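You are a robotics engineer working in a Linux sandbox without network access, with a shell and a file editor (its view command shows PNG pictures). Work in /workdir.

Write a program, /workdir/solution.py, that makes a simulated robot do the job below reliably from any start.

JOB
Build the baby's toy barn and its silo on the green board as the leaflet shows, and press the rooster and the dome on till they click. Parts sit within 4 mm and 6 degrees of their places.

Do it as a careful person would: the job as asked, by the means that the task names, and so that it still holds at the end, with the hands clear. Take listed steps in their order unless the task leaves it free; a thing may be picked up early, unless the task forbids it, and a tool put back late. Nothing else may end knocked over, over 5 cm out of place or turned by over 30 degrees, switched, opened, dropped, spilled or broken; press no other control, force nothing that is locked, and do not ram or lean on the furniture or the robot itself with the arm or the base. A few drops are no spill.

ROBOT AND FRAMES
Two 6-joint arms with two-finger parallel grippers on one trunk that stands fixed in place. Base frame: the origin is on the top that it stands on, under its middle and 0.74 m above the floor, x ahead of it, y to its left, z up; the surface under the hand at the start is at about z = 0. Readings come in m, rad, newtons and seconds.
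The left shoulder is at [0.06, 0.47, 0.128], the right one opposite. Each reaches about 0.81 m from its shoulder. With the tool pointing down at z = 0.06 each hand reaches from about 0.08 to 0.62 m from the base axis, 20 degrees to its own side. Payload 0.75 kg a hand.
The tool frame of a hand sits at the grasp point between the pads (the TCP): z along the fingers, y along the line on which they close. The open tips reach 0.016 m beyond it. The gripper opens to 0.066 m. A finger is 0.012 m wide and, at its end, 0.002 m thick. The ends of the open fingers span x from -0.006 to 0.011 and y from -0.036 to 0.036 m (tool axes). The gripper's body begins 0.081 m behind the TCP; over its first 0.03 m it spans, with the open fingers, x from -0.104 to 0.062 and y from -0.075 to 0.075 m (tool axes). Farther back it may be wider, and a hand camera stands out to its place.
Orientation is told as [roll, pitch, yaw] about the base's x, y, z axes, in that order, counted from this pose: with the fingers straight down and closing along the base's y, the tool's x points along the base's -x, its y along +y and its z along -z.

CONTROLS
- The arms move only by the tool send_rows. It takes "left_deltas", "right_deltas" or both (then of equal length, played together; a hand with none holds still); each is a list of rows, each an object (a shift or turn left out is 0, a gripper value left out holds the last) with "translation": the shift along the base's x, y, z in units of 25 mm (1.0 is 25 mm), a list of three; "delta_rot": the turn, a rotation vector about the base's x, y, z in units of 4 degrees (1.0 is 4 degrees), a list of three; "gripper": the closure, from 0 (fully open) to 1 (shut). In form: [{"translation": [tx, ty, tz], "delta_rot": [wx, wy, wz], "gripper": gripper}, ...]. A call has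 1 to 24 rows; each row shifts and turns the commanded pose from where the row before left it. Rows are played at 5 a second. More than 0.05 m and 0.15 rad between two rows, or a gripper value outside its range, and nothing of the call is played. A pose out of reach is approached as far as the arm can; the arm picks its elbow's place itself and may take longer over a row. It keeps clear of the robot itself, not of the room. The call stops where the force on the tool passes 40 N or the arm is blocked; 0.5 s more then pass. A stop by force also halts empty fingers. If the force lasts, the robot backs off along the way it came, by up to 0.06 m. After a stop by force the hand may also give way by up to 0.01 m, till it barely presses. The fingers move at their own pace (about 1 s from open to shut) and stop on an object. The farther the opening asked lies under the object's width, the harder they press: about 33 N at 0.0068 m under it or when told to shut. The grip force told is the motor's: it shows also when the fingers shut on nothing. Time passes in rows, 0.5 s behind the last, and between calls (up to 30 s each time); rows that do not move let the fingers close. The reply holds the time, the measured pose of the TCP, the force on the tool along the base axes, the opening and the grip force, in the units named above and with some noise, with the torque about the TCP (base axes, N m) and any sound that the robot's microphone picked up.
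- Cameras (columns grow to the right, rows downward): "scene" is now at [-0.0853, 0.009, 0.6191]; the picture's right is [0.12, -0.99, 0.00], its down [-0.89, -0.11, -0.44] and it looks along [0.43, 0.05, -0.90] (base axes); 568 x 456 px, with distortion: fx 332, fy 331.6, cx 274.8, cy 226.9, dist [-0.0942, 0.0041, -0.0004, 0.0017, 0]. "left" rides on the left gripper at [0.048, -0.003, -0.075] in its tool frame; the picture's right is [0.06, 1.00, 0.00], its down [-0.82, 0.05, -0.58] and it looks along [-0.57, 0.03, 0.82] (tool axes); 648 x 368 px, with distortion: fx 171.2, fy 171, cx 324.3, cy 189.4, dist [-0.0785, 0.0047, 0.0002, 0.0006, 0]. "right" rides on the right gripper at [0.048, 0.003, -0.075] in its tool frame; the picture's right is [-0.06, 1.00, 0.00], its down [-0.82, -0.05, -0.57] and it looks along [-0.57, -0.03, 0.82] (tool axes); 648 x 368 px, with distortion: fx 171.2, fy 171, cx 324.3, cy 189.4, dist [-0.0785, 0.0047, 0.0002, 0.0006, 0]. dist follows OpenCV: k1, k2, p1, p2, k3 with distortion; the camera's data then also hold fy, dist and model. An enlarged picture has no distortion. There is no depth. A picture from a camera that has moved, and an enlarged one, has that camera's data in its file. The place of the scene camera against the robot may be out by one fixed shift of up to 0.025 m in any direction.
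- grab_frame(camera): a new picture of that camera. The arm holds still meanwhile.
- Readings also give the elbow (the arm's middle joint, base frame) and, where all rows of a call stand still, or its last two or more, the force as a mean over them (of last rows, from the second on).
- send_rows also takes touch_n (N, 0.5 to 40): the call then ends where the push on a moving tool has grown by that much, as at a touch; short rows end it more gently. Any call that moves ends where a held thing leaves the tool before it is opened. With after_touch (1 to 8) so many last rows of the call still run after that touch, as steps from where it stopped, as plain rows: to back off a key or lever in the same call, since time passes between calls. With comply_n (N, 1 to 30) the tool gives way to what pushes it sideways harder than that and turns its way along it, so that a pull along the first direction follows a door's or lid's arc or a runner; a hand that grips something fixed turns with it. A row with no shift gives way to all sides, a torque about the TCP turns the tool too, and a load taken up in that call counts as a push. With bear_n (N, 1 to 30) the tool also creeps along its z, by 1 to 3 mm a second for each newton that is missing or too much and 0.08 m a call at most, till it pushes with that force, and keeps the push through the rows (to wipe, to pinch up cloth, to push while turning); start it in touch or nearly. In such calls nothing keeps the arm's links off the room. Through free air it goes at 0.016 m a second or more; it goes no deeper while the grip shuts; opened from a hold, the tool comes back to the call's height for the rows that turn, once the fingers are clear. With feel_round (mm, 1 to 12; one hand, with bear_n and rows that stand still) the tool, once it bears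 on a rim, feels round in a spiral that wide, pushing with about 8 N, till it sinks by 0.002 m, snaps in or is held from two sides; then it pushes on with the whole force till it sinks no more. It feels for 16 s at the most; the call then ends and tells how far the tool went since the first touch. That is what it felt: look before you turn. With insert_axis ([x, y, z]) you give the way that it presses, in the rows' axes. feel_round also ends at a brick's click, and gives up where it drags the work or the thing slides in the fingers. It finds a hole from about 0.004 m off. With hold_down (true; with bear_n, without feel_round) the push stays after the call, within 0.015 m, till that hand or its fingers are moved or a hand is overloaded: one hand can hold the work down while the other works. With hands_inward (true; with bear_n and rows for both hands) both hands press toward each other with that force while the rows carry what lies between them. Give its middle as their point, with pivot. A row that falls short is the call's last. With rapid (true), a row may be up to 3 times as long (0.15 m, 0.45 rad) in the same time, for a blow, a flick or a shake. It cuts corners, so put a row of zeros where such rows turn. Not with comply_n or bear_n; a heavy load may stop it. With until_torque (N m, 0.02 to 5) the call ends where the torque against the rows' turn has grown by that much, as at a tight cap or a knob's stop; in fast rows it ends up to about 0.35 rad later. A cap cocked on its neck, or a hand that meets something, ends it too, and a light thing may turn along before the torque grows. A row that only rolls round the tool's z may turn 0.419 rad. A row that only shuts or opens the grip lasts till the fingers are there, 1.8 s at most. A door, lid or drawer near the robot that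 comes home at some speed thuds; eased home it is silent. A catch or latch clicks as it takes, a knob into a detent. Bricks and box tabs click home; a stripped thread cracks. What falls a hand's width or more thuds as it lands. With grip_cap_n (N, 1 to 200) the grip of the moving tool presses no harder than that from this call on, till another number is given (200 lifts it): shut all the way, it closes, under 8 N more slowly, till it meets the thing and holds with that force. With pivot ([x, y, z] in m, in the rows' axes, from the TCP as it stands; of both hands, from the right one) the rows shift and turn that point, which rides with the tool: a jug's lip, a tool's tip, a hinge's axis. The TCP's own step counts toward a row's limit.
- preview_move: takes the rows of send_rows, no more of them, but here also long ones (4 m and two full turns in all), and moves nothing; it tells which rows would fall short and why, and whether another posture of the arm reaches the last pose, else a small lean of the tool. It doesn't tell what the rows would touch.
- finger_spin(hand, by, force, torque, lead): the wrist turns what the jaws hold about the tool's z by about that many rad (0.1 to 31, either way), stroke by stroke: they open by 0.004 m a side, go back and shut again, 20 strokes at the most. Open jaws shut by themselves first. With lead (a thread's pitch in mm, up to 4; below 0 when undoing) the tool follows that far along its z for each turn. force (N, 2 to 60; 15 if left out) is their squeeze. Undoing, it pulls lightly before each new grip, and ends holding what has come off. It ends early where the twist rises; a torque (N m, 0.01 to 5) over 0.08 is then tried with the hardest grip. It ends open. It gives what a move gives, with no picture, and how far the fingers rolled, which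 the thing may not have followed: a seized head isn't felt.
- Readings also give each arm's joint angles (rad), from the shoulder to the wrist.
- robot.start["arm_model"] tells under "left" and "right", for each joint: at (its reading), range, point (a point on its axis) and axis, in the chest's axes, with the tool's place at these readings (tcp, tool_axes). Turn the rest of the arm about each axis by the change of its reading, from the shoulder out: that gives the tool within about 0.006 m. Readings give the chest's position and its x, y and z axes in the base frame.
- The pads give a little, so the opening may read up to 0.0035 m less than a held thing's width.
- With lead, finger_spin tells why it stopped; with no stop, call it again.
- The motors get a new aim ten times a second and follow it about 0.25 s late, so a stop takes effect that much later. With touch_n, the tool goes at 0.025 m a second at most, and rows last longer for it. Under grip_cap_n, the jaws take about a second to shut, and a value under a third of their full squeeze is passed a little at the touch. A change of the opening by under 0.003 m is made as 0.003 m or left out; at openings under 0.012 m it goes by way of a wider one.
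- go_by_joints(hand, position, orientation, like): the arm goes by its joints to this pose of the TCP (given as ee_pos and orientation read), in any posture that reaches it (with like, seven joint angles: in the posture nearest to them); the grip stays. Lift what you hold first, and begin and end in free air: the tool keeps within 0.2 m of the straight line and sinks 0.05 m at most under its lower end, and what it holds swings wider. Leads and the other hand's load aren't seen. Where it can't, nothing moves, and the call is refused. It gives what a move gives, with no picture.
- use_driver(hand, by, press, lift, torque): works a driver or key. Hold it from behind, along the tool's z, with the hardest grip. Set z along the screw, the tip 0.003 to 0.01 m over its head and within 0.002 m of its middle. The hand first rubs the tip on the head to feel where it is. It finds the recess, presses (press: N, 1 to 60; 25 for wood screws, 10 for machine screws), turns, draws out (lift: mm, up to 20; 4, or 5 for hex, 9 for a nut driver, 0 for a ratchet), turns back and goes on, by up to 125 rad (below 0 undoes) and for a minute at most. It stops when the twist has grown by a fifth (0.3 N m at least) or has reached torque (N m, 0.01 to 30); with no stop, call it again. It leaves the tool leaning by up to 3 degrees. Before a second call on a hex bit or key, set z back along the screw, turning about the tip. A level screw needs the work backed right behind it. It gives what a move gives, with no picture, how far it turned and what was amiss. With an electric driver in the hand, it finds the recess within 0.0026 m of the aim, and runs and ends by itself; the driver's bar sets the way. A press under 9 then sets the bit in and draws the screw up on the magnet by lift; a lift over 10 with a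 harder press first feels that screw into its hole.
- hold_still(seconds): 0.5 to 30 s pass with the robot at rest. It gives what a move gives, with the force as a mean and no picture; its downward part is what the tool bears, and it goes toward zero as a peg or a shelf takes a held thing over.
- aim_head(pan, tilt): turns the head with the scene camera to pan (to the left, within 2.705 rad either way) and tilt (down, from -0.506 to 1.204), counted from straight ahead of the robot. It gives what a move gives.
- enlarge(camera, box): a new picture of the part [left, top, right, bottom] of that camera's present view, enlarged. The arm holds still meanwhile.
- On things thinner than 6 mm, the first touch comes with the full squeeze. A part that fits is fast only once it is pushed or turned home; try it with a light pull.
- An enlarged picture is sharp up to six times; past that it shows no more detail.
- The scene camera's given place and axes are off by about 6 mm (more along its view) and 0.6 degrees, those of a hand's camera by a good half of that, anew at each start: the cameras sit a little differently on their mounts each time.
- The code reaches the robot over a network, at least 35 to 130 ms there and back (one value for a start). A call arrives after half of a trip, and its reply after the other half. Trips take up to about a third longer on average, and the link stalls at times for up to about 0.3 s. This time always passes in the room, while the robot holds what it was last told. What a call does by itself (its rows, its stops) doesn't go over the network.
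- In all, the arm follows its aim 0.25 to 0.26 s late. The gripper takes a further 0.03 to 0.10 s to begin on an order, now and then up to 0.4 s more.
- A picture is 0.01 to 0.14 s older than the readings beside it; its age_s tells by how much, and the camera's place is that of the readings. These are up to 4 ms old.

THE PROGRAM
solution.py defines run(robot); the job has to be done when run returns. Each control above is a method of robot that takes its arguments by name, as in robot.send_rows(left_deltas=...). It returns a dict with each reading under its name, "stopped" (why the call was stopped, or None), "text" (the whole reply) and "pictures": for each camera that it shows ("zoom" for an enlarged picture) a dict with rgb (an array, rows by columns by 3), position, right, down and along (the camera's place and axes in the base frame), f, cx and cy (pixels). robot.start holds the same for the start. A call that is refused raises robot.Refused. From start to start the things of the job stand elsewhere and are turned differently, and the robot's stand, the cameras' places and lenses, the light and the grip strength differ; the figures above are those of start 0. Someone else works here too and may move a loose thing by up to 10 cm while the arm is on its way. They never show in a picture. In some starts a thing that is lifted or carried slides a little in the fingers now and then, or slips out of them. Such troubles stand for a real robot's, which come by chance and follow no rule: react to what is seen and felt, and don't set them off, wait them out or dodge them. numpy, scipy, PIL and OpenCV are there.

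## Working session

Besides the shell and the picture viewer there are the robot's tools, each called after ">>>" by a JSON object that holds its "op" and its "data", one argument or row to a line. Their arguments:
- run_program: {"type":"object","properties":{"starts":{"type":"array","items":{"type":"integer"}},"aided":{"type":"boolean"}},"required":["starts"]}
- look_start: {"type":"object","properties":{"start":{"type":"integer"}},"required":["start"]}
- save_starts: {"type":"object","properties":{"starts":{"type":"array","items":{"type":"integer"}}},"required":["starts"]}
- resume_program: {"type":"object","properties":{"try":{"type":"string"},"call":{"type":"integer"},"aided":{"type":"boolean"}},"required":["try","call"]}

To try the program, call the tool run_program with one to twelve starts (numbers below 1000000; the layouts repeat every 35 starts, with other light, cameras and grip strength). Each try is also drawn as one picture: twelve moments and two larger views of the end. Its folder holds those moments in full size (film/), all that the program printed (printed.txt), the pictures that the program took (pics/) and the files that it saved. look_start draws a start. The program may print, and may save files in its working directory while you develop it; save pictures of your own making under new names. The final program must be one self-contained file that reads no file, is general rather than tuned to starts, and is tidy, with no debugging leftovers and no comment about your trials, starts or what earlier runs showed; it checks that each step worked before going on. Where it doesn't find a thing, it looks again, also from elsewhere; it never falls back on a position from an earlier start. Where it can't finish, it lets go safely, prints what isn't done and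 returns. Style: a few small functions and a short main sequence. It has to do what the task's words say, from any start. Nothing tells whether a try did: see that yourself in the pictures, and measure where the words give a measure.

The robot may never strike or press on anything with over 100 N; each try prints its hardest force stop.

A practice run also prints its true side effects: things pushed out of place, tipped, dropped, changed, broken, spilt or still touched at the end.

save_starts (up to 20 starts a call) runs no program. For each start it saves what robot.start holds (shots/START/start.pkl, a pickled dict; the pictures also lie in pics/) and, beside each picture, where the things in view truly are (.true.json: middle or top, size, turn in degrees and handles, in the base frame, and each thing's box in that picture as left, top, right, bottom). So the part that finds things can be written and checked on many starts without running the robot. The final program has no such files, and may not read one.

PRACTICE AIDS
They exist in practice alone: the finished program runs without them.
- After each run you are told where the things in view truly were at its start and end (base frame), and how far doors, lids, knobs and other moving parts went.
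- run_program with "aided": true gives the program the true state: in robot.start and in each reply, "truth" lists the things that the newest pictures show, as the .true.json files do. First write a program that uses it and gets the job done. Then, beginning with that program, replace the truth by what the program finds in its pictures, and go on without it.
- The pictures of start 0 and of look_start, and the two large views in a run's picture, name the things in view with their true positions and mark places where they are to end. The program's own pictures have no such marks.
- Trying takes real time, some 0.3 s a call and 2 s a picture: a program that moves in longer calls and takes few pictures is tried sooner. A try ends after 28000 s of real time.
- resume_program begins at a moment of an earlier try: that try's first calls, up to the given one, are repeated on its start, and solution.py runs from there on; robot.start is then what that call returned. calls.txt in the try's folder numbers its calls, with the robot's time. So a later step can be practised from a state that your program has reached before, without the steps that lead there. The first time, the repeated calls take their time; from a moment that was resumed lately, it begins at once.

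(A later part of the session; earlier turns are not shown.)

```bash
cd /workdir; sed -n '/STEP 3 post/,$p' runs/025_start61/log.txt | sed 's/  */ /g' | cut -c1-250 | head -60
```

```text
==== STEP 3 post call 166 t241
LEG post left cost 7.0 spot False axis [-0. -0.4 -0.9] [ 0. 3.9 84.6]
L039 c170 t253 l hand[-0.5 0.7 0.1 -0.1 0. 0. ] holde[-1.5 1. -0.1 -0. 0. -0. ]1.00/159,1.00/109 post[0. 0. 0. 0.1 0. -0.1]0.87/147,0.86/150
L040 c173 t256 l hand[-0.1 0.2 0.1 0. 0. 0. ] holde[-0.1 -0.2 0.2 -0. 0. 0. ]0.99/159,1.00/102 post[0. 0.1 0.1 0.1 0. -0.4]0.87/129,0.81/170
 settle 0 z-1.7
L041 c178 t262 l hand[-0. -0.1 0.3 -0. 0. -0. ] post[-0.7 0.2 -0. -0. -0.2 -0.3]0.78/133,0.83/173
HANDOVER direct inf pass 4.5
L042 c182 t271 l hand[0.7 -1.3 -0.4 -0.1 -0.1 0.2] post[0.1 0.1 -0.2 0.1 0. -0.4]0.80/230,0.97/172
L043 c186 t276 r hand[-2. -2.4 1.6 0.1 -0.2 -0. ] obs[0.9 0.4 -2.9 0.2 0.3 0.1] post[-0.3 -0. 0.3 0.1 -0.1 -0.1]0.82/231,0.23/141,0.92/172
L044 c190 t281 r hand[-2.2 0.1 -1.9 -0.1 -0. -0.1] obs[1. 0.5 -2.2 0.1 0.2 0.1] post[-0. -0.1 0.3 -0. 0.1 0.1]0.88/225,0.24/140,0.94/173
 settle 0 x1.1
Mishap: the post was not gripped well
==== RECOVER call 192 t286
==== STEP 3 post call 210 t306
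L045 c212 t306 l hand[-0.3 1. 3.1 -0.2 -0.5 -0.1] post[0.1 -0.1 -0.4 -0.1 -0.1 0.3]0.80/177,0.87/173
HANDOVER direct inf pass 4.8
L046 c215 t310 l hand[-1. -0.4 1. -0.3 -0.3 -0.1] post[-2.1 -0.1 -0.5 -0.1 0.4 0.3]0.97/241,0.44/170
L047 c219 t315 r hand[-3.8 4.4 -1.3 0. 0.1 0.5] obs[0.5 0.1 0.7 -0.3 -0.2 -0.1] post[2.3 0. 0.2 0.1 -0.4 -0.2]0.97/114,0.22/138,0.96/172
L048 c223 t318 r hand[0.4 1. -1.1 -0.2 -0.2 -0.2] obs[-0. -0.2 0.5 -0.1 -0.1 -0. ] post[0.1 -0. -0. -0. 0. -0.1]0.89/63,0.23/140,0.95/171
 settle 0 y0.8
Mishap: the post was not gripped well
==== RECOVER call 225 t325
==== STEP 3 post call 243 t346
L049 c245 t346 l hand[-0.3 2.5 -1. 0.2 -0. 0.1] post[-0.1 -0. -0.2 -0. -0.1 0.2]0.87/175,0.89/171
HANDOVER direct inf pass 5.5
L050 c248 t351 l hand[-0. -1.7 0.2 0.1 -0. -0.1] post[-0.3 0.2 0.8 0. 0. -0.3]0.80/127,0.97/173
L051 c252 t356 r hand[1.8 0.8 0.5 0.1 0.1 -0.3] obs[-0.5 -1.1 1. -0.2 -0.3 0.1] post[0.1 -0. -0.3 0.1 0. -0.2]0.70/125,0.26/111,0.96/173
L052 c256 t361 r hand[0.4 -0.1 -0.4 -0.1 0. 0.1] obs[-0.1 -0.7 0.3 -0. -0.1 -0. ] post[-0. -0.1 0. -0. -0. 0.1]0.77/124,0.17/110,0.98/173
 settle 0 x0.9
Mishap: the post was not gripped well
==== RECOVER call 258 t368
==== STEP 3 post call 276 t389
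L053 c278 t389 l hand[-0.1 2.8 -0.7 0.4 0. 0. ] post[-0.1 -0.1 -0.1 -0. -0. 0.3]0.86/172,0.90/172
HANDOVER direct inf pass 5.3
L054 c281 t395 l hand[0.4 -1.3 0.6 -0. 0.4 0.1] post[0.1 0. -0.2 0.1 0. -0.2]0.87/233,0.92/172
L055 c285 t398 r hand[-0.7 0.1 0. 0.1 -0. 0. ] obs[0.1 -0.6 0.9 -0.1 0. 0.1] post[-0.2 -0. 0.2 -0. -0. 0. ]0.86/233,0.12/139,0.89/172
L056 c289 t404 r hand[0.5 -0.3 -0.1 -0. 0. -0.1] obs[0.1 -0.6 0.3 -0.1 0.1 0.1] post[0. -0. -0. 0. -0. 0.]0.85/220,0.14/139,0.91/172
 settle 0 x0.4
Mishap: the post was not gripped well
==== RECOVER call 291 t412
==== STEP 3 post call 309 t432
L057 c311 t432 l hand[-0.5 2.4 -0.1 -0.1 -0. 0.1] post[-0.2 -0.1 0.1 -0.1 -0.1 0.3]0.88/171,0.91/172
HANDOVER direct inf pass 5.4
L058 c314 t437 l hand[1.7 -0.7 0. 0.3 -0.3 -0.1] post[0.3 0.2 -0.5 -0. 0.1 -0.2]0.90/240,0.98/172
L059 c318 t442 r hand[0.2 0.2 0.1 -0. -0.1 -0.1] obs[0.1 -0.6 0.8 -0.1 -0.2 -0.1] post[-0. -0.1 0. 0. -0. 0. ]0.80/241,0.09/81,0.95/172
L060 c322 t444 r hand[0.4 0.1 0.4 -0. 0.1 0.1] obs[0.1 -0.5 0.1 -0. -0.1 -0.1] post[0. -0.1 -0.1 -0. 0. 0.1]0.86/213,0.12/80,0.94/171
 settle 0 y-0.7
Mishap: the post was not gripped well
==== RECOVER call 324 t448
==== STEP 3 post call 342 t469
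L061 c344 t469 l hand[-0.6 2. -0.7 0.2 -0.2 -0. ] post[-0.4 -0.1 0.4 0. -0.1 0.1]0.86/172,0.90/172
HANDOVER direct inf pass 5.2
L062 c347 t475 l hand[1.1 -1.5 -0.4 0. 0.3 0.2] post[-0.2 0.2 0.4 0. 0. -0.4]0.78/234,0.93/171
L063 c351 t480 r hand[-0.9 -0.1 -0.1 -0. -0.1 0.1] obs[1. -0.6 1. -0.1 -0.1 0.1] post[-0. -0.1 0.1 0.1 0. -0.1]0.73/234,0.26/138,0.94/171
L064 c355 t486 r hand[1.1 0.4 0.1 -0.1 0.1 0.2] obs[-0.3 -0.8 0.9 -0.1 -0. 0.1] post[0. -0. -0.1 -0. -0. 0.1]0.74/212,0.21/80,0.90/171
 settle 1 x2.0 z1.1
Mishap: the post was not gripped well
==== RECOVER call 358 t491
==== STEP 3 post call 376 t513
L065 c378 t513 l hand[-0.9 2.3 -1.6 0.4 0. -0.1] post[0.1 -0.2 -0.5 -0. -0.1 0.3]0.85/174,0.89/172
```

```bash
cd /workdir; for s in 65 43 50 46; do echo "--- $s"; sed -n '/STEP 13/,$p' runs/025_start$s/log.txt | sed 's/  */ /g' | cut -c1-200 | grep -v settle | head -24; done
```

```text
--- 65
==== STEP 13 dome call 750 t954
LEG dome right cost 7.1 spot True axis [-0.1 -0.2 -1. ] [ 2.4 4.2 19.2]
L156 c754 t974 r hand[-0.8 -0.8 1.4 -0.2 0.1 0.1] dome[0.8 -1.4 -2.6 0.1 -0.1 -0. ]1.00/27,1.00/55
L157 c757 t976 r hand[-0. 0.1 -0.3 0.1 -0.1 0. ] dome[0.1 0.3 0. 0. -0. 0. ]0.00/0,1.00/59
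L158 c763 t984 r hand[0.3 -0.2 0.3 -0.1 0. 0. ] dome[-0.5 -0.1 1. 0. 0.1 -0. ]0.00/0,0.99/67
L159 c766 t987 r hand[-0.5 0. 0.1 0.1 0. 0. ] dome[-0.4 -0.1 0.1 0.1 -1.3 -0. ]0.00/0,0.93/54
LEG dome left cost 3.6 spot False axis [ 0. 0. -1.] [ 2.5 0. 20. ]
L160 c779 t1010 l hand[0.2 -0.3 -0.9 0.2 0. 0. ] dome[2. -2.1 0. 0.1 -0. -0.3]1.00/27,1.00/72
L161 c782 t1012 l hand[0.2 -0.7 1.1 -0.2 -0. -0.1] dome[0.1 -0.1 -0.2 -0. -0. 0. ]1.00/23,1.00/73
L162 c787 t1018 l hand[-0.1 0. 0.4 0.1 0.1 0.1] dome[0.2 -0.3 -0.1 0.2 -0.2 -0. ]1.00/19,0.97/69
L163 c790 t1020 l hand[-0.2 -0. -0.3 0. 0. -0. ] dome[-0.1 -0. 0.1 0. 0.2 -0. ]0.69/29,0.99/69
LEG dome left cost 3.9 spot False axis [ 0. 0. -1.] [ 0.4 -2.5 20. ]
L164 c797 t1031 l hand[-0.4 0.5 0. -0.1 -0.1 -0. ] dome[-0.2 -0.3 0.5 -0.1 -0. 0.2]1.00/35,1.00/72
L165 c800 t1033 l hand[0. 0.2 0.5 0. -0.1 0. ] dome[0.1 0. -0.1 -0. -0. -0. ]1.00/28,0.97/73
L166 c805 t1038 l hand[-0. 0. 0.2 0. -0. -0. ] dome[0.1 -0.2 -0. 0.1 -0.4 -0. ]1.00/24,0.85/78
L167 c808 t1042 l hand[-0.3 -0.7 -0.6 -0.1 0.1 0.1] dome[-0. -0. 0.1 0. 0.1 -0. ]0.58/31,0.96/78
LEG dome left cost 3.9 spot False axis [ 0. 0. -1.] [-2.5 0. 20. ]
L168 c815 t1053 l hand[0. 0.9 -0.1 0. -0.1 -0.1] dome[0.3 0.2 0.3 0. 0. -0. ]0.00/0,1.00/74
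L169 c818 t1055 l hand[-0. -0.1 0.4 0. 0.1 0. ] dome[-0.1 0. -0.1 -0. 0. -0. ]0.00/0,1.00/75
L170 c823 t1061 l hand[0.3 0.1 0.1 -0. -0. 0. ] dome[-0. -0.2 -0.1 0.1 -0.2 -0. ]0.00/0,0.86/74
L171 c826 t1065 l hand[-0.1 -0.8 -0.1 0. 0.1 0. ] dome[0.1 -0.1 -0.1 0.1 -0. -0. ]0.83/24,0.92/74
Mishap: no hand got a good hold of the dome
==== RECOVER call 830 t1072
==== STEP 13 dome call 840 t1082
--- 43
==== STEP 13 dome call 671 t822
LEG dome left cost inf spot False axis [ 0.9 0. -0.5] [-8.7 0. 16.4]
Stopped: neither arm can get at the dome
Not done: dome
--- 50
==== STEP 13 dome call 710 t932
LEG dome left cost inf spot False axis [ 0.9 0. -0.5] [-8.7 0. 16.4]
Stopped: neither arm can get at the dome
Not done: dome
--- 46
==== STEP 13 dome call 659 t872
LEG dome right cost 4.0 spot False axis [-0.3 0.3 -0.9] [ 5.3 -4.5 18. ]
L146 c663 t883 r hand[0.1 1. -1.3 -0.1 0. -0. ] dome[0.4 -0.2 -0.5 -0.1 -0.1 0.1]1.00/75,1.00/55
L147 c666 t886 r hand[0.2 0. 0.3 0. 0. 0. ] dome[0. -0. -0.1 -0. -0. 0. ]1.00/75,1.00/55
L148 c671 t892 r hand[-0. 0.2 0.7 0.1 -0.1 -0.1] dome[-0.1 -0.1 -0.4 0. -0.2 -0. ]0.97/62,0.91/54
L149 c674 t897 r hand[0. -0.9 -0.8 -0.1 0. 0.1] dome[-0. -0. -0.1 0. -0.4 0. ]0.90/60,1.00/54
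LEG dome left cost 3.9 spot False axis [-0.1 -0.2 -1. ] [-0. -0. 20.3]
L150 c682 t915 l hand[-0.8 2.6 0.7 0.2 0.1 -0.2] dome[0.7 0.7 -0.4 0.1 -0.1 -0.2]1.00/38,0.99/77
L151 c685 t918 l hand[0. 0.1 0.1 -0.1 0. 0.1] dome[-0. -0.1 0.1 0. -0. 0. ]1.00/32,0.92/77
L152 c690 t924 l hand[-0.1 -0.2 0.6 0. -0.1 -0. ] dome[0.1 -0.1 0.2 0.1 0.1 -0. ]1.00/21,0.83/75
L153 c693 t926 l hand[0.3 0.6 -0.6 -0. 0.1 0.3] dome[0.1 -0.1 -0.2 0.1 -0.4 -0. ]0.00/0,0.85/74
LEG dome left cost 3.9 spot False axis [ 0. 0.2 -1. ] [-0.8 -4.8 19.2]
L154 c700 t937 l hand[-0.6 0.1 0.6 -0. -0. -0.2] dome[0.1 -0.3 -0.7 -0.1 -0.1 -0.1]1.00/71,1.00/56
L155 c703 t939 l hand[0.2 0.1 -0.2 0. -0. -0.1] dome[0. -0.1 0.1 -0. -0. -0. ]0.95/64,1.00/56
L156 c708 t945 l hand[-0.3 -0.1 0.3 0. -0. -0. ] dome[0.1 -0.2 -0.3 0.1 -0.5 -0. ]0.76/38,0.94/62
L157 c712 t956 l hand[-0.7 -1. -0.6 0.3 -0.1 -0. ] dome[-0.4 -0.1 0. 0. -2.2 -0. ]0.00/0,0.86/58
LEG dome left cost 4.0 spot False axis [ 0.1 0.2 -1. ] [ 0. 0. 20.3]
L158 c720 t972 l hand[0.4 1. -0.6 -0.1 0.1 -0. ] dome[0.4 -0.6 -0.4 -0. -0. -0. ]0.00/0,1.00/75
L159 c723 t974 l hand[0.5 -0.5 1. -0.1 -0. 0. ] dome[-0.2 -0. 0. -0. -0. 0. ]0.00/0,0.95/75
L160 c728 t981 l hand[0.4 -0.4 0.3 0. -0. 0. ] dome[-0.3 -0.2 -0.1 0.1 -1.2 -0. ]0.00/0,0.89/73
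L161 c731 t983 l hand[0. 0.3 -0.6 -0. -0. -0.1] dome[-0. -0.1 -0. 0. -0.4 -0. ]0.00/0,0.84/75
Mishap: no hand got a good hold of the dome
==== RECOVER call 738 t993
==== STEP 13 dome call 749 t1006
```

```bash
cd /workdir; wc dev/p*.py; ls runs | tail -20
```

```text
  196   975  7823 dev/p1_geometry.py
  156   964  6969 dev/p2_models.py
  251  1799 14245 dev/p3_vision.py
  272  1959 14621 dev/p4_arm.py
  251  1828 12993 dev/p5_plan.py
  308  2041 16461 dev/p6_bench.py
  447  2651 20814 dev/p7_job.py
 1881 12217 93926 total
023_start59
023_start60
023_start61
023_start65
023_start66
023_start69
024_start4
024_start69
025_start40
025_start43
025_start45
025_start46
025_start47
025_start49
025_start50
025_start52
025_start53
025_start61
025_start65
025_start69
```

```bash
cd /workdir; cat dev/p5*.py
```

```text
# ---------------------------------------------------------------- planning

BACK = 55 * MM                          # how far along the fingers a hand comes in and draws back
LIFTS = np.array([15, 30, 45]) * MM     # a part is lifted straight up through these heights
HOVER, GAP = 32 * MM, 4 * MM            # heights over a mouth: to arrive, and to take aim
DETOUR = 2.0                            # how awkward it is in itself to change hands

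# One carry of a part: who takes it and how, and the spot where it then rests on the table, if any.
Leg = namedtuple("Leg", "cost part arm grasp width spot")
price = attrgetter("cost")


def hold(x, z, width, depth, lean, facing=0, tip=0, cost=0):
    """A way to grip a part, with its point (x, 0, z) between the pads, this deep: the tool's pose, width and cost."""
    axes = about(X, tip * DEG) @ about(Z, facing * DEG) @ about(Y, lean * DEG) @ DOWN
    pad = pose(np.array([-2.5, 0, depth - 16]) * MM)
    return pose(np.array([x, 0, z]) * MM) @ axes @ pad, width * MM, cost + (lean / 45) ** 2


class Kind:
    """How a kind of part is handled."""

    def __init__(self, turns, entry, passes, patience, holds):
        self.turns = about(Z, np.arange(turns) * 2 * np.pi / turns)     # the turns that leave it as it was
        self.entry = entry * MM                                         # how far it slides into its place
        self.passes = passes                                            # whether it can go from hand to hand
        self.patience = patience                                        # past this cost it may rest on the table
        self.holds, self.widths, self.costs = map(np.array, zip(*holds))


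def leans(most):
    return range(-most, most + 1, 12)


def wall_kind(*spots):
    return Kind(2, 85, True, np.inf, [hold(x, 70, 6, 13, lean, cost=abs(x) / 25) for x in spots for lean in leans(72)])


def rooster_kind():
    """The rooster is held by its faces or by its foot, or at a pinch between its sole and its back."""
    holds = [hold(0, 27, 5, 6, lean, facing) for facing in (0, 180) for lean in leans(84)]
    holds += [hold(0, 6, 18, 5, side * lean, facing, cost=-1)
              for facing in (90, -90) for side in (1, -1) for lean in range(52, 125, 8)]
    holds += [hold(-1.2, 18, 36, 3.5, lean, facing, tip, 10)
              for facing in (0, 180) for tip in (90, -90) for lean in leans(36)]
    return Kind(1, 11, True, 14, holds)


KINDS = {
    "post": Kind(4, 14, True, 20, [hold(0, z, 20, 12, lean, cost=(82 - z) / 25) for z in (82, 48) for lean in leans(96)]),
    "window wall": wall_kind(0, 22, -22, 46, -46), "door wall": wall_kind(0, 22, -22, 46, -46),
    "end wall": wall_kind(0, 22, -22), "rooster": rooster_kind(),
    "roof": Kind(2, 6, False, 3, [hold(0, 75, 30, 8, lean, facing) for facing in (0, 90) for lean in leans(60)]),
    "drum": Kind(18, 108, False, 3, [hold(0, 34, 50, 9, lean) for lean in leans(60)]),
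    "dome": Kind(18, 12, False, 5, [hold(0, 8.5, 52, 4.5, lean) for lean in leans(60)])}


def ajar(width):
    """How wide the fingers open for a part."""
    return min(width + 18 * MM, OPEN)


def clearance(middles, radii, things):
    """The least room between each set of balls and the things."""
    room = np.full(middles.shape[:-1], 0.06)
    radii = np.broadcast_to(radii, room.shape)
    for thing in things:
        local = carry(inverse(thing.world), middles)
        corners = np.vstack(thing.shape.corners)
        near = ((local > corners.min(0) - 0.08) & (local < corners.max(0) + 0.08)).all(-1)
        for planes in thing.shape.blocks if near.any() else ():
            room[near] = np.minimum(room[near], (local[near] @ planes[:, :3].T + planes[:, 3]).max(1) - radii[near])
    return room.min(-1)


def between(first, second):
    """The least room between two sets of balls."""
    (a, r), (b, s) = first, second
    squares = (a * a).sum(-1)[..., None] + (b * b).sum(-1)[..., None, :] - 2 * a @ b.swapaxes(-1, -2)
    return (np.sqrt(np.maximum(squares, 0)) - r[:, None] - s).min((-1, -2))


def strain(arm, poses, width, things):
    """How awkward each series of tool poses is for an arm among things; infinite where it can't be done."""
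    q = arm.joints_for(poses)
    spare = leeway(q).min(-2)
    able = (spare.min(-1) > 0) & (np.ptp(q, axis=-2).max(-1) < 1)
    result = np.full(able.shape, np.inf)
    if able.any():
        middles, radii = arm.balls(q[able], width, ajar(width))
        heights = middles[..., 2] - radii + np.where(radii < 5 * MM, 8 * MM, 0)
        room = np.minimum(clearance(middles, radii, things), heights.min(-1)).min(-1)
        cost = 2 * (np.maximum(1 - spare[able], 0) ** 2).sum(-1) + 4 * np.maximum(1 - room / (22 * MM), 0) ** 2
        cost += 7 * np.maximum((1 - q[able][..., 2].min(-1)) / 0.6, 0) ** 2      # a stretched arm steers badly
        cost += sum(3 * np.exp(-((q[able] - snag) ** 2).sum(-1).min(-1) / 0.1) for snag in arm.snags)
        result[able] = np.where(room > 3 * MM, cost, np.inf)
    return result


def visit(grasps, heights):
    """The tool poses of a visit to each grasp: along the fingers, and straight above it."""
    grasps = grasps[..., None, :, :]
    return np.concatenate([grasps @ pose(np.outer([-BACK, -BACK / 2, -BACK / 5, 0], Z)), raised(grasps, heights)], -3)


def free_holds(part):
    """Which holds leave the hand clear of the part itself."""
    kind, still = KINDS[part.name], [Frame(np.eye(4), shape=part.shape)]
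    balls = [hand_balls(width + 9 * MM) for width in kind.widths]
    return np.array([clearance(carry(h, b[:, :3]), b[:, 3], still) > MM for h, b in zip(kind.holds, balls)])


def grasp_costs(arm, part, T, heights, things):
    """For each hold of a part at this pose: how awkward its best turn is, and that turn."""
    kind = KINDS[part.name]
    costs = np.full((len(kind.holds), len(kind.turns)), np.inf)
    for width in set(kind.widths):
        chosen = (kind.widths == width) & free_holds(part)
        costs[chosen] = strain(arm, visit(T @ kind.turns @ kind.holds[chosen, None], heights), width, things)
    return costs.min(1) + kind.costs / 2, kind.turns[costs.argmin(1)]


def entry_depth(part, goal):
    """How far a part slides into this place: not at all on the table, and in a base up to its top."""
    height = goal[2, 3]
    if height < BASE_TOP / 2:
        return 0 if height < 3 * MM else BASE_TOP - height
    return PEG_TOP - height if part.name == "drum" else KINDS[part.name].entry


def entry_heights(part, goal):
    return np.linspace(0, entry_depth(part, goal) + HOVER, 6)[1:]


def meeting(giver, given, taker, taken, widths, things):
    """The best pose of a part in the air for it to pass from one hold to another: its awkwardness and the pose."""
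    steps = pose(np.outer([-BACK, -BACK / 2, -BACK / 5, 0], Z))
    first, second = (hand_balls(ajar(width)) for width in widths)
    room = min(between((carry(a, first[:, :3]), first[:, 3]), (carry(b, second[:, :3]), second[:, 3])).min()
               for a, b in ((given @ steps, taken), (given, taken @ steps)))
    if room < 7 * MM:
        return np.inf, None
    a, b = given[:3, 2], taken[:3, 2]
    facing = Rotation.align_vectors([-Z, taker.side * Y], [unit(a + b), unit(a - b)])[0].as_matrix()
    swings = Rotation.from_rotvec(RANDOM.normal(0, [0.25, 0.35, 0.35], (80, 3))).as_matrix()
    poses = pose(RANDOM.uniform([0.22, -0.15, 0.24], [0.42, 0.15, 0.38], (80, 3)), swings @ facing)
    poses = poses @ pose(-given[:3, 3])
    costs = sum(strain(arm, (poses @ grasp)[:, None] @ steps, width, things)
                for arm, grasp, width in zip((giver, taker), (given, taken), widths))
    costs += 1 - poses[:, 2, 2] / 2 + 4 * max(1 - room / (25 * MM), 0) ** 2
    for best in np.argsort(costs)[:6]:
        balls = [arm.balls(arm.joints_for(poses[best] @ grasp), 0) for arm, grasp in ((giver, given), (taker, taken))]
        if between(*balls) > 7 * MM:
            return costs[best], poses[best]
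    return np.inf, None


def best_handover(part, giver, grasps, taker, goal, things):
    """Of the giver's grasps (cost, pose on the part, width), the best to pass the part on for its goal.

    Gives the whole cost, the grasp's number, the part's pose in the air, the taker's grasp and its width.
    """
    kind = KINDS[part.name]
    places = grasp_costs(taker, part, goal, entry_heights(part, goal), things)[0]
    pairs = sorted((cost + places[j], i, j) for i, (cost, _, _) in enumerate(grasps) for j in range(len(places)))
    best, tried = (np.inf,), 0
    for cost, i, j in pairs:
        if cost + 0.5 >= best[0] or tried > 25:
            break
        for taken in kind.turns @ kind.holds[j]:
            if taken[:3, 2] @ grasps[i][1][:3, 2] < np.cos(50 * DEG):
                more, T = meeting(giver, grasps[i][1], taker, taken, (grasps[i][2], kind.widths[j]), things)
                tried += T is not None
                if cost + more < best[0]:
                    best = cost + more, i, T, taken, kind.widths[j]
    return best


def best_carry(arms, part, start, goal, things):
    """The best leg by which one hand carries a part from pose to pose."""
    kind, legs = KINDS[part.name], []
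    for arm in arms:
        costs, turns = grasp_costs(arm, part, start, LIFTS, things)
        costs = costs + grasp_costs(arm, part, goal, entry_heights(part, goal), things)[0]
        i = costs.argmin()
        legs.append(Leg(costs[i], part, arm, turns[i] @ kind.holds[i], kind.widths[i], None))
    return min(legs, key=price)


def best_leg(arms, part, goal, things):
    """The best leg to a goal, in one hand or from hand to hand."""
    kind, legs = KINDS[part.name], [best_carry(arms, part, part.world, goal, things)]
    for giver, taker in (arms, arms[::-1]) if kind.passes and legs[0].cost > DETOUR + 1 else ():
        costs, turns = grasp_costs(giver, part, part.world, LIFTS, things)
        grasps = list(zip(costs, turns @ kind.holds, kind.widths))
        cost, *way = best_handover(part, giver, grasps, taker, goal, things)
        if way:
            legs.append(Leg(cost + DETOUR, part, giver, *grasps[way[0]][1:], None))
    return min(legs, key=price)


def free_spots(part, things):
    """Poses on the table, clear of other things, those first that are near both arms."""
    spots = pose(RANDOM.uniform([0.08, -0.4, 0], [0.48, 0.3, 0], (400, 3))) @ about(Z, RANDOM.uniform(0, 7, 400))
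    room = clearance(carry(spots, part.shape.edges[::20, :3]), 0, things)
    far = np.hypot(spots[:, 0, 3], abs(spots[:, 1, 3]) + 0.47)
    return [spots[i] for i in np.argsort(far - 3 * room) if room[i] > 30 * MM]


def best_way(arms, part, goal, things):
    """The best leg to a goal, or to a spot on the table from which the part is better taken there."""
    kind, legs = KINDS[part.name], [best_leg(arms, part, goal, things)]
    for spot in free_spots(part, things)[:24:4] if legs[0].cost > kind.patience else ():
        more = DETOUR + best_carry(arms, part, spot, goal, things).cost
        if more < min(legs, key=price).cost:
            leg = best_leg(arms, part, spot, things)
            legs.append(leg._replace(cost=leg.cost + more, spot=spot))
    for spot in free_spots(part, things)[:24:4] if np.isinf(min(legs, key=price).cost) else ():
        spot = spot @ pose(-part.place * [1, 1, 0]) @ part.world
        leg = best_carry(arms, part, part.world, spot, things)
        legs.append(leg._replace(cost=leg.cost + 10 * DETOUR, spot=spot))
    return min(legs, key=price)


def route(arm, goal, opening, things, other):
    """Joint angles by which an arm, with what it holds, keeps clear on its way to the goal."""
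    load = carry(arm.held.T, arm.held.shape.edges[::7, :3]) if arm.held else np.zeros((1, 3))
    still = other.balls(other.joints, other.width)

    def room(q):
        middles, radii = arm.balls(q, opening, arm.width)
        middles = np.concatenate([middles, carry(arm.pose_at(q), load)], -2)
        radii = np.r_[radii, np.zeros(len(load))]
        return np.min([clearance(middles, radii, things), (middles[..., 2] - radii).min(-1),
                       between((middles, radii), still) - 10 * MM, (leeway(q)[..., 6] + 0.5) * 0.06], axis=0)

    ends = np.array([arm.joints, goal])
    at_ends, best = room(ends), (-np.inf, None)
    for attempt in range(150):
        vias = ends + RANDOM.normal(0, 0.004 * max(attempt - 8, 0), (2, 6))
        vias[:, 1] -= RANDOM.uniform(0, min(0.06 * attempt, 0.6), 2)
        path = np.vstack([ends[0], np.clip(vias, *LIMITS), goal])
        q = np.concatenate([np.linspace(a, b, int(abs(a - b).max() / 0.035) + 2) for a, b in zip(path, path[1:])])
        places = links(q)[2][:, None, :3, 3]
        wanted, rooms = (at_ends - 4 * MM + 0.15 * np.linalg.norm(places - places[[0, -1], 0], axis=-1)).min(1), room(q)
        best = max(best, (rooms[rooms < wanted].min(initial=1), path[1:]), key=lambda way: way[0])
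        if best[0] > (35 - 0.25 * attempt) * MM:
            break
    return best[1] if best[0] > 4 * MM else None
```

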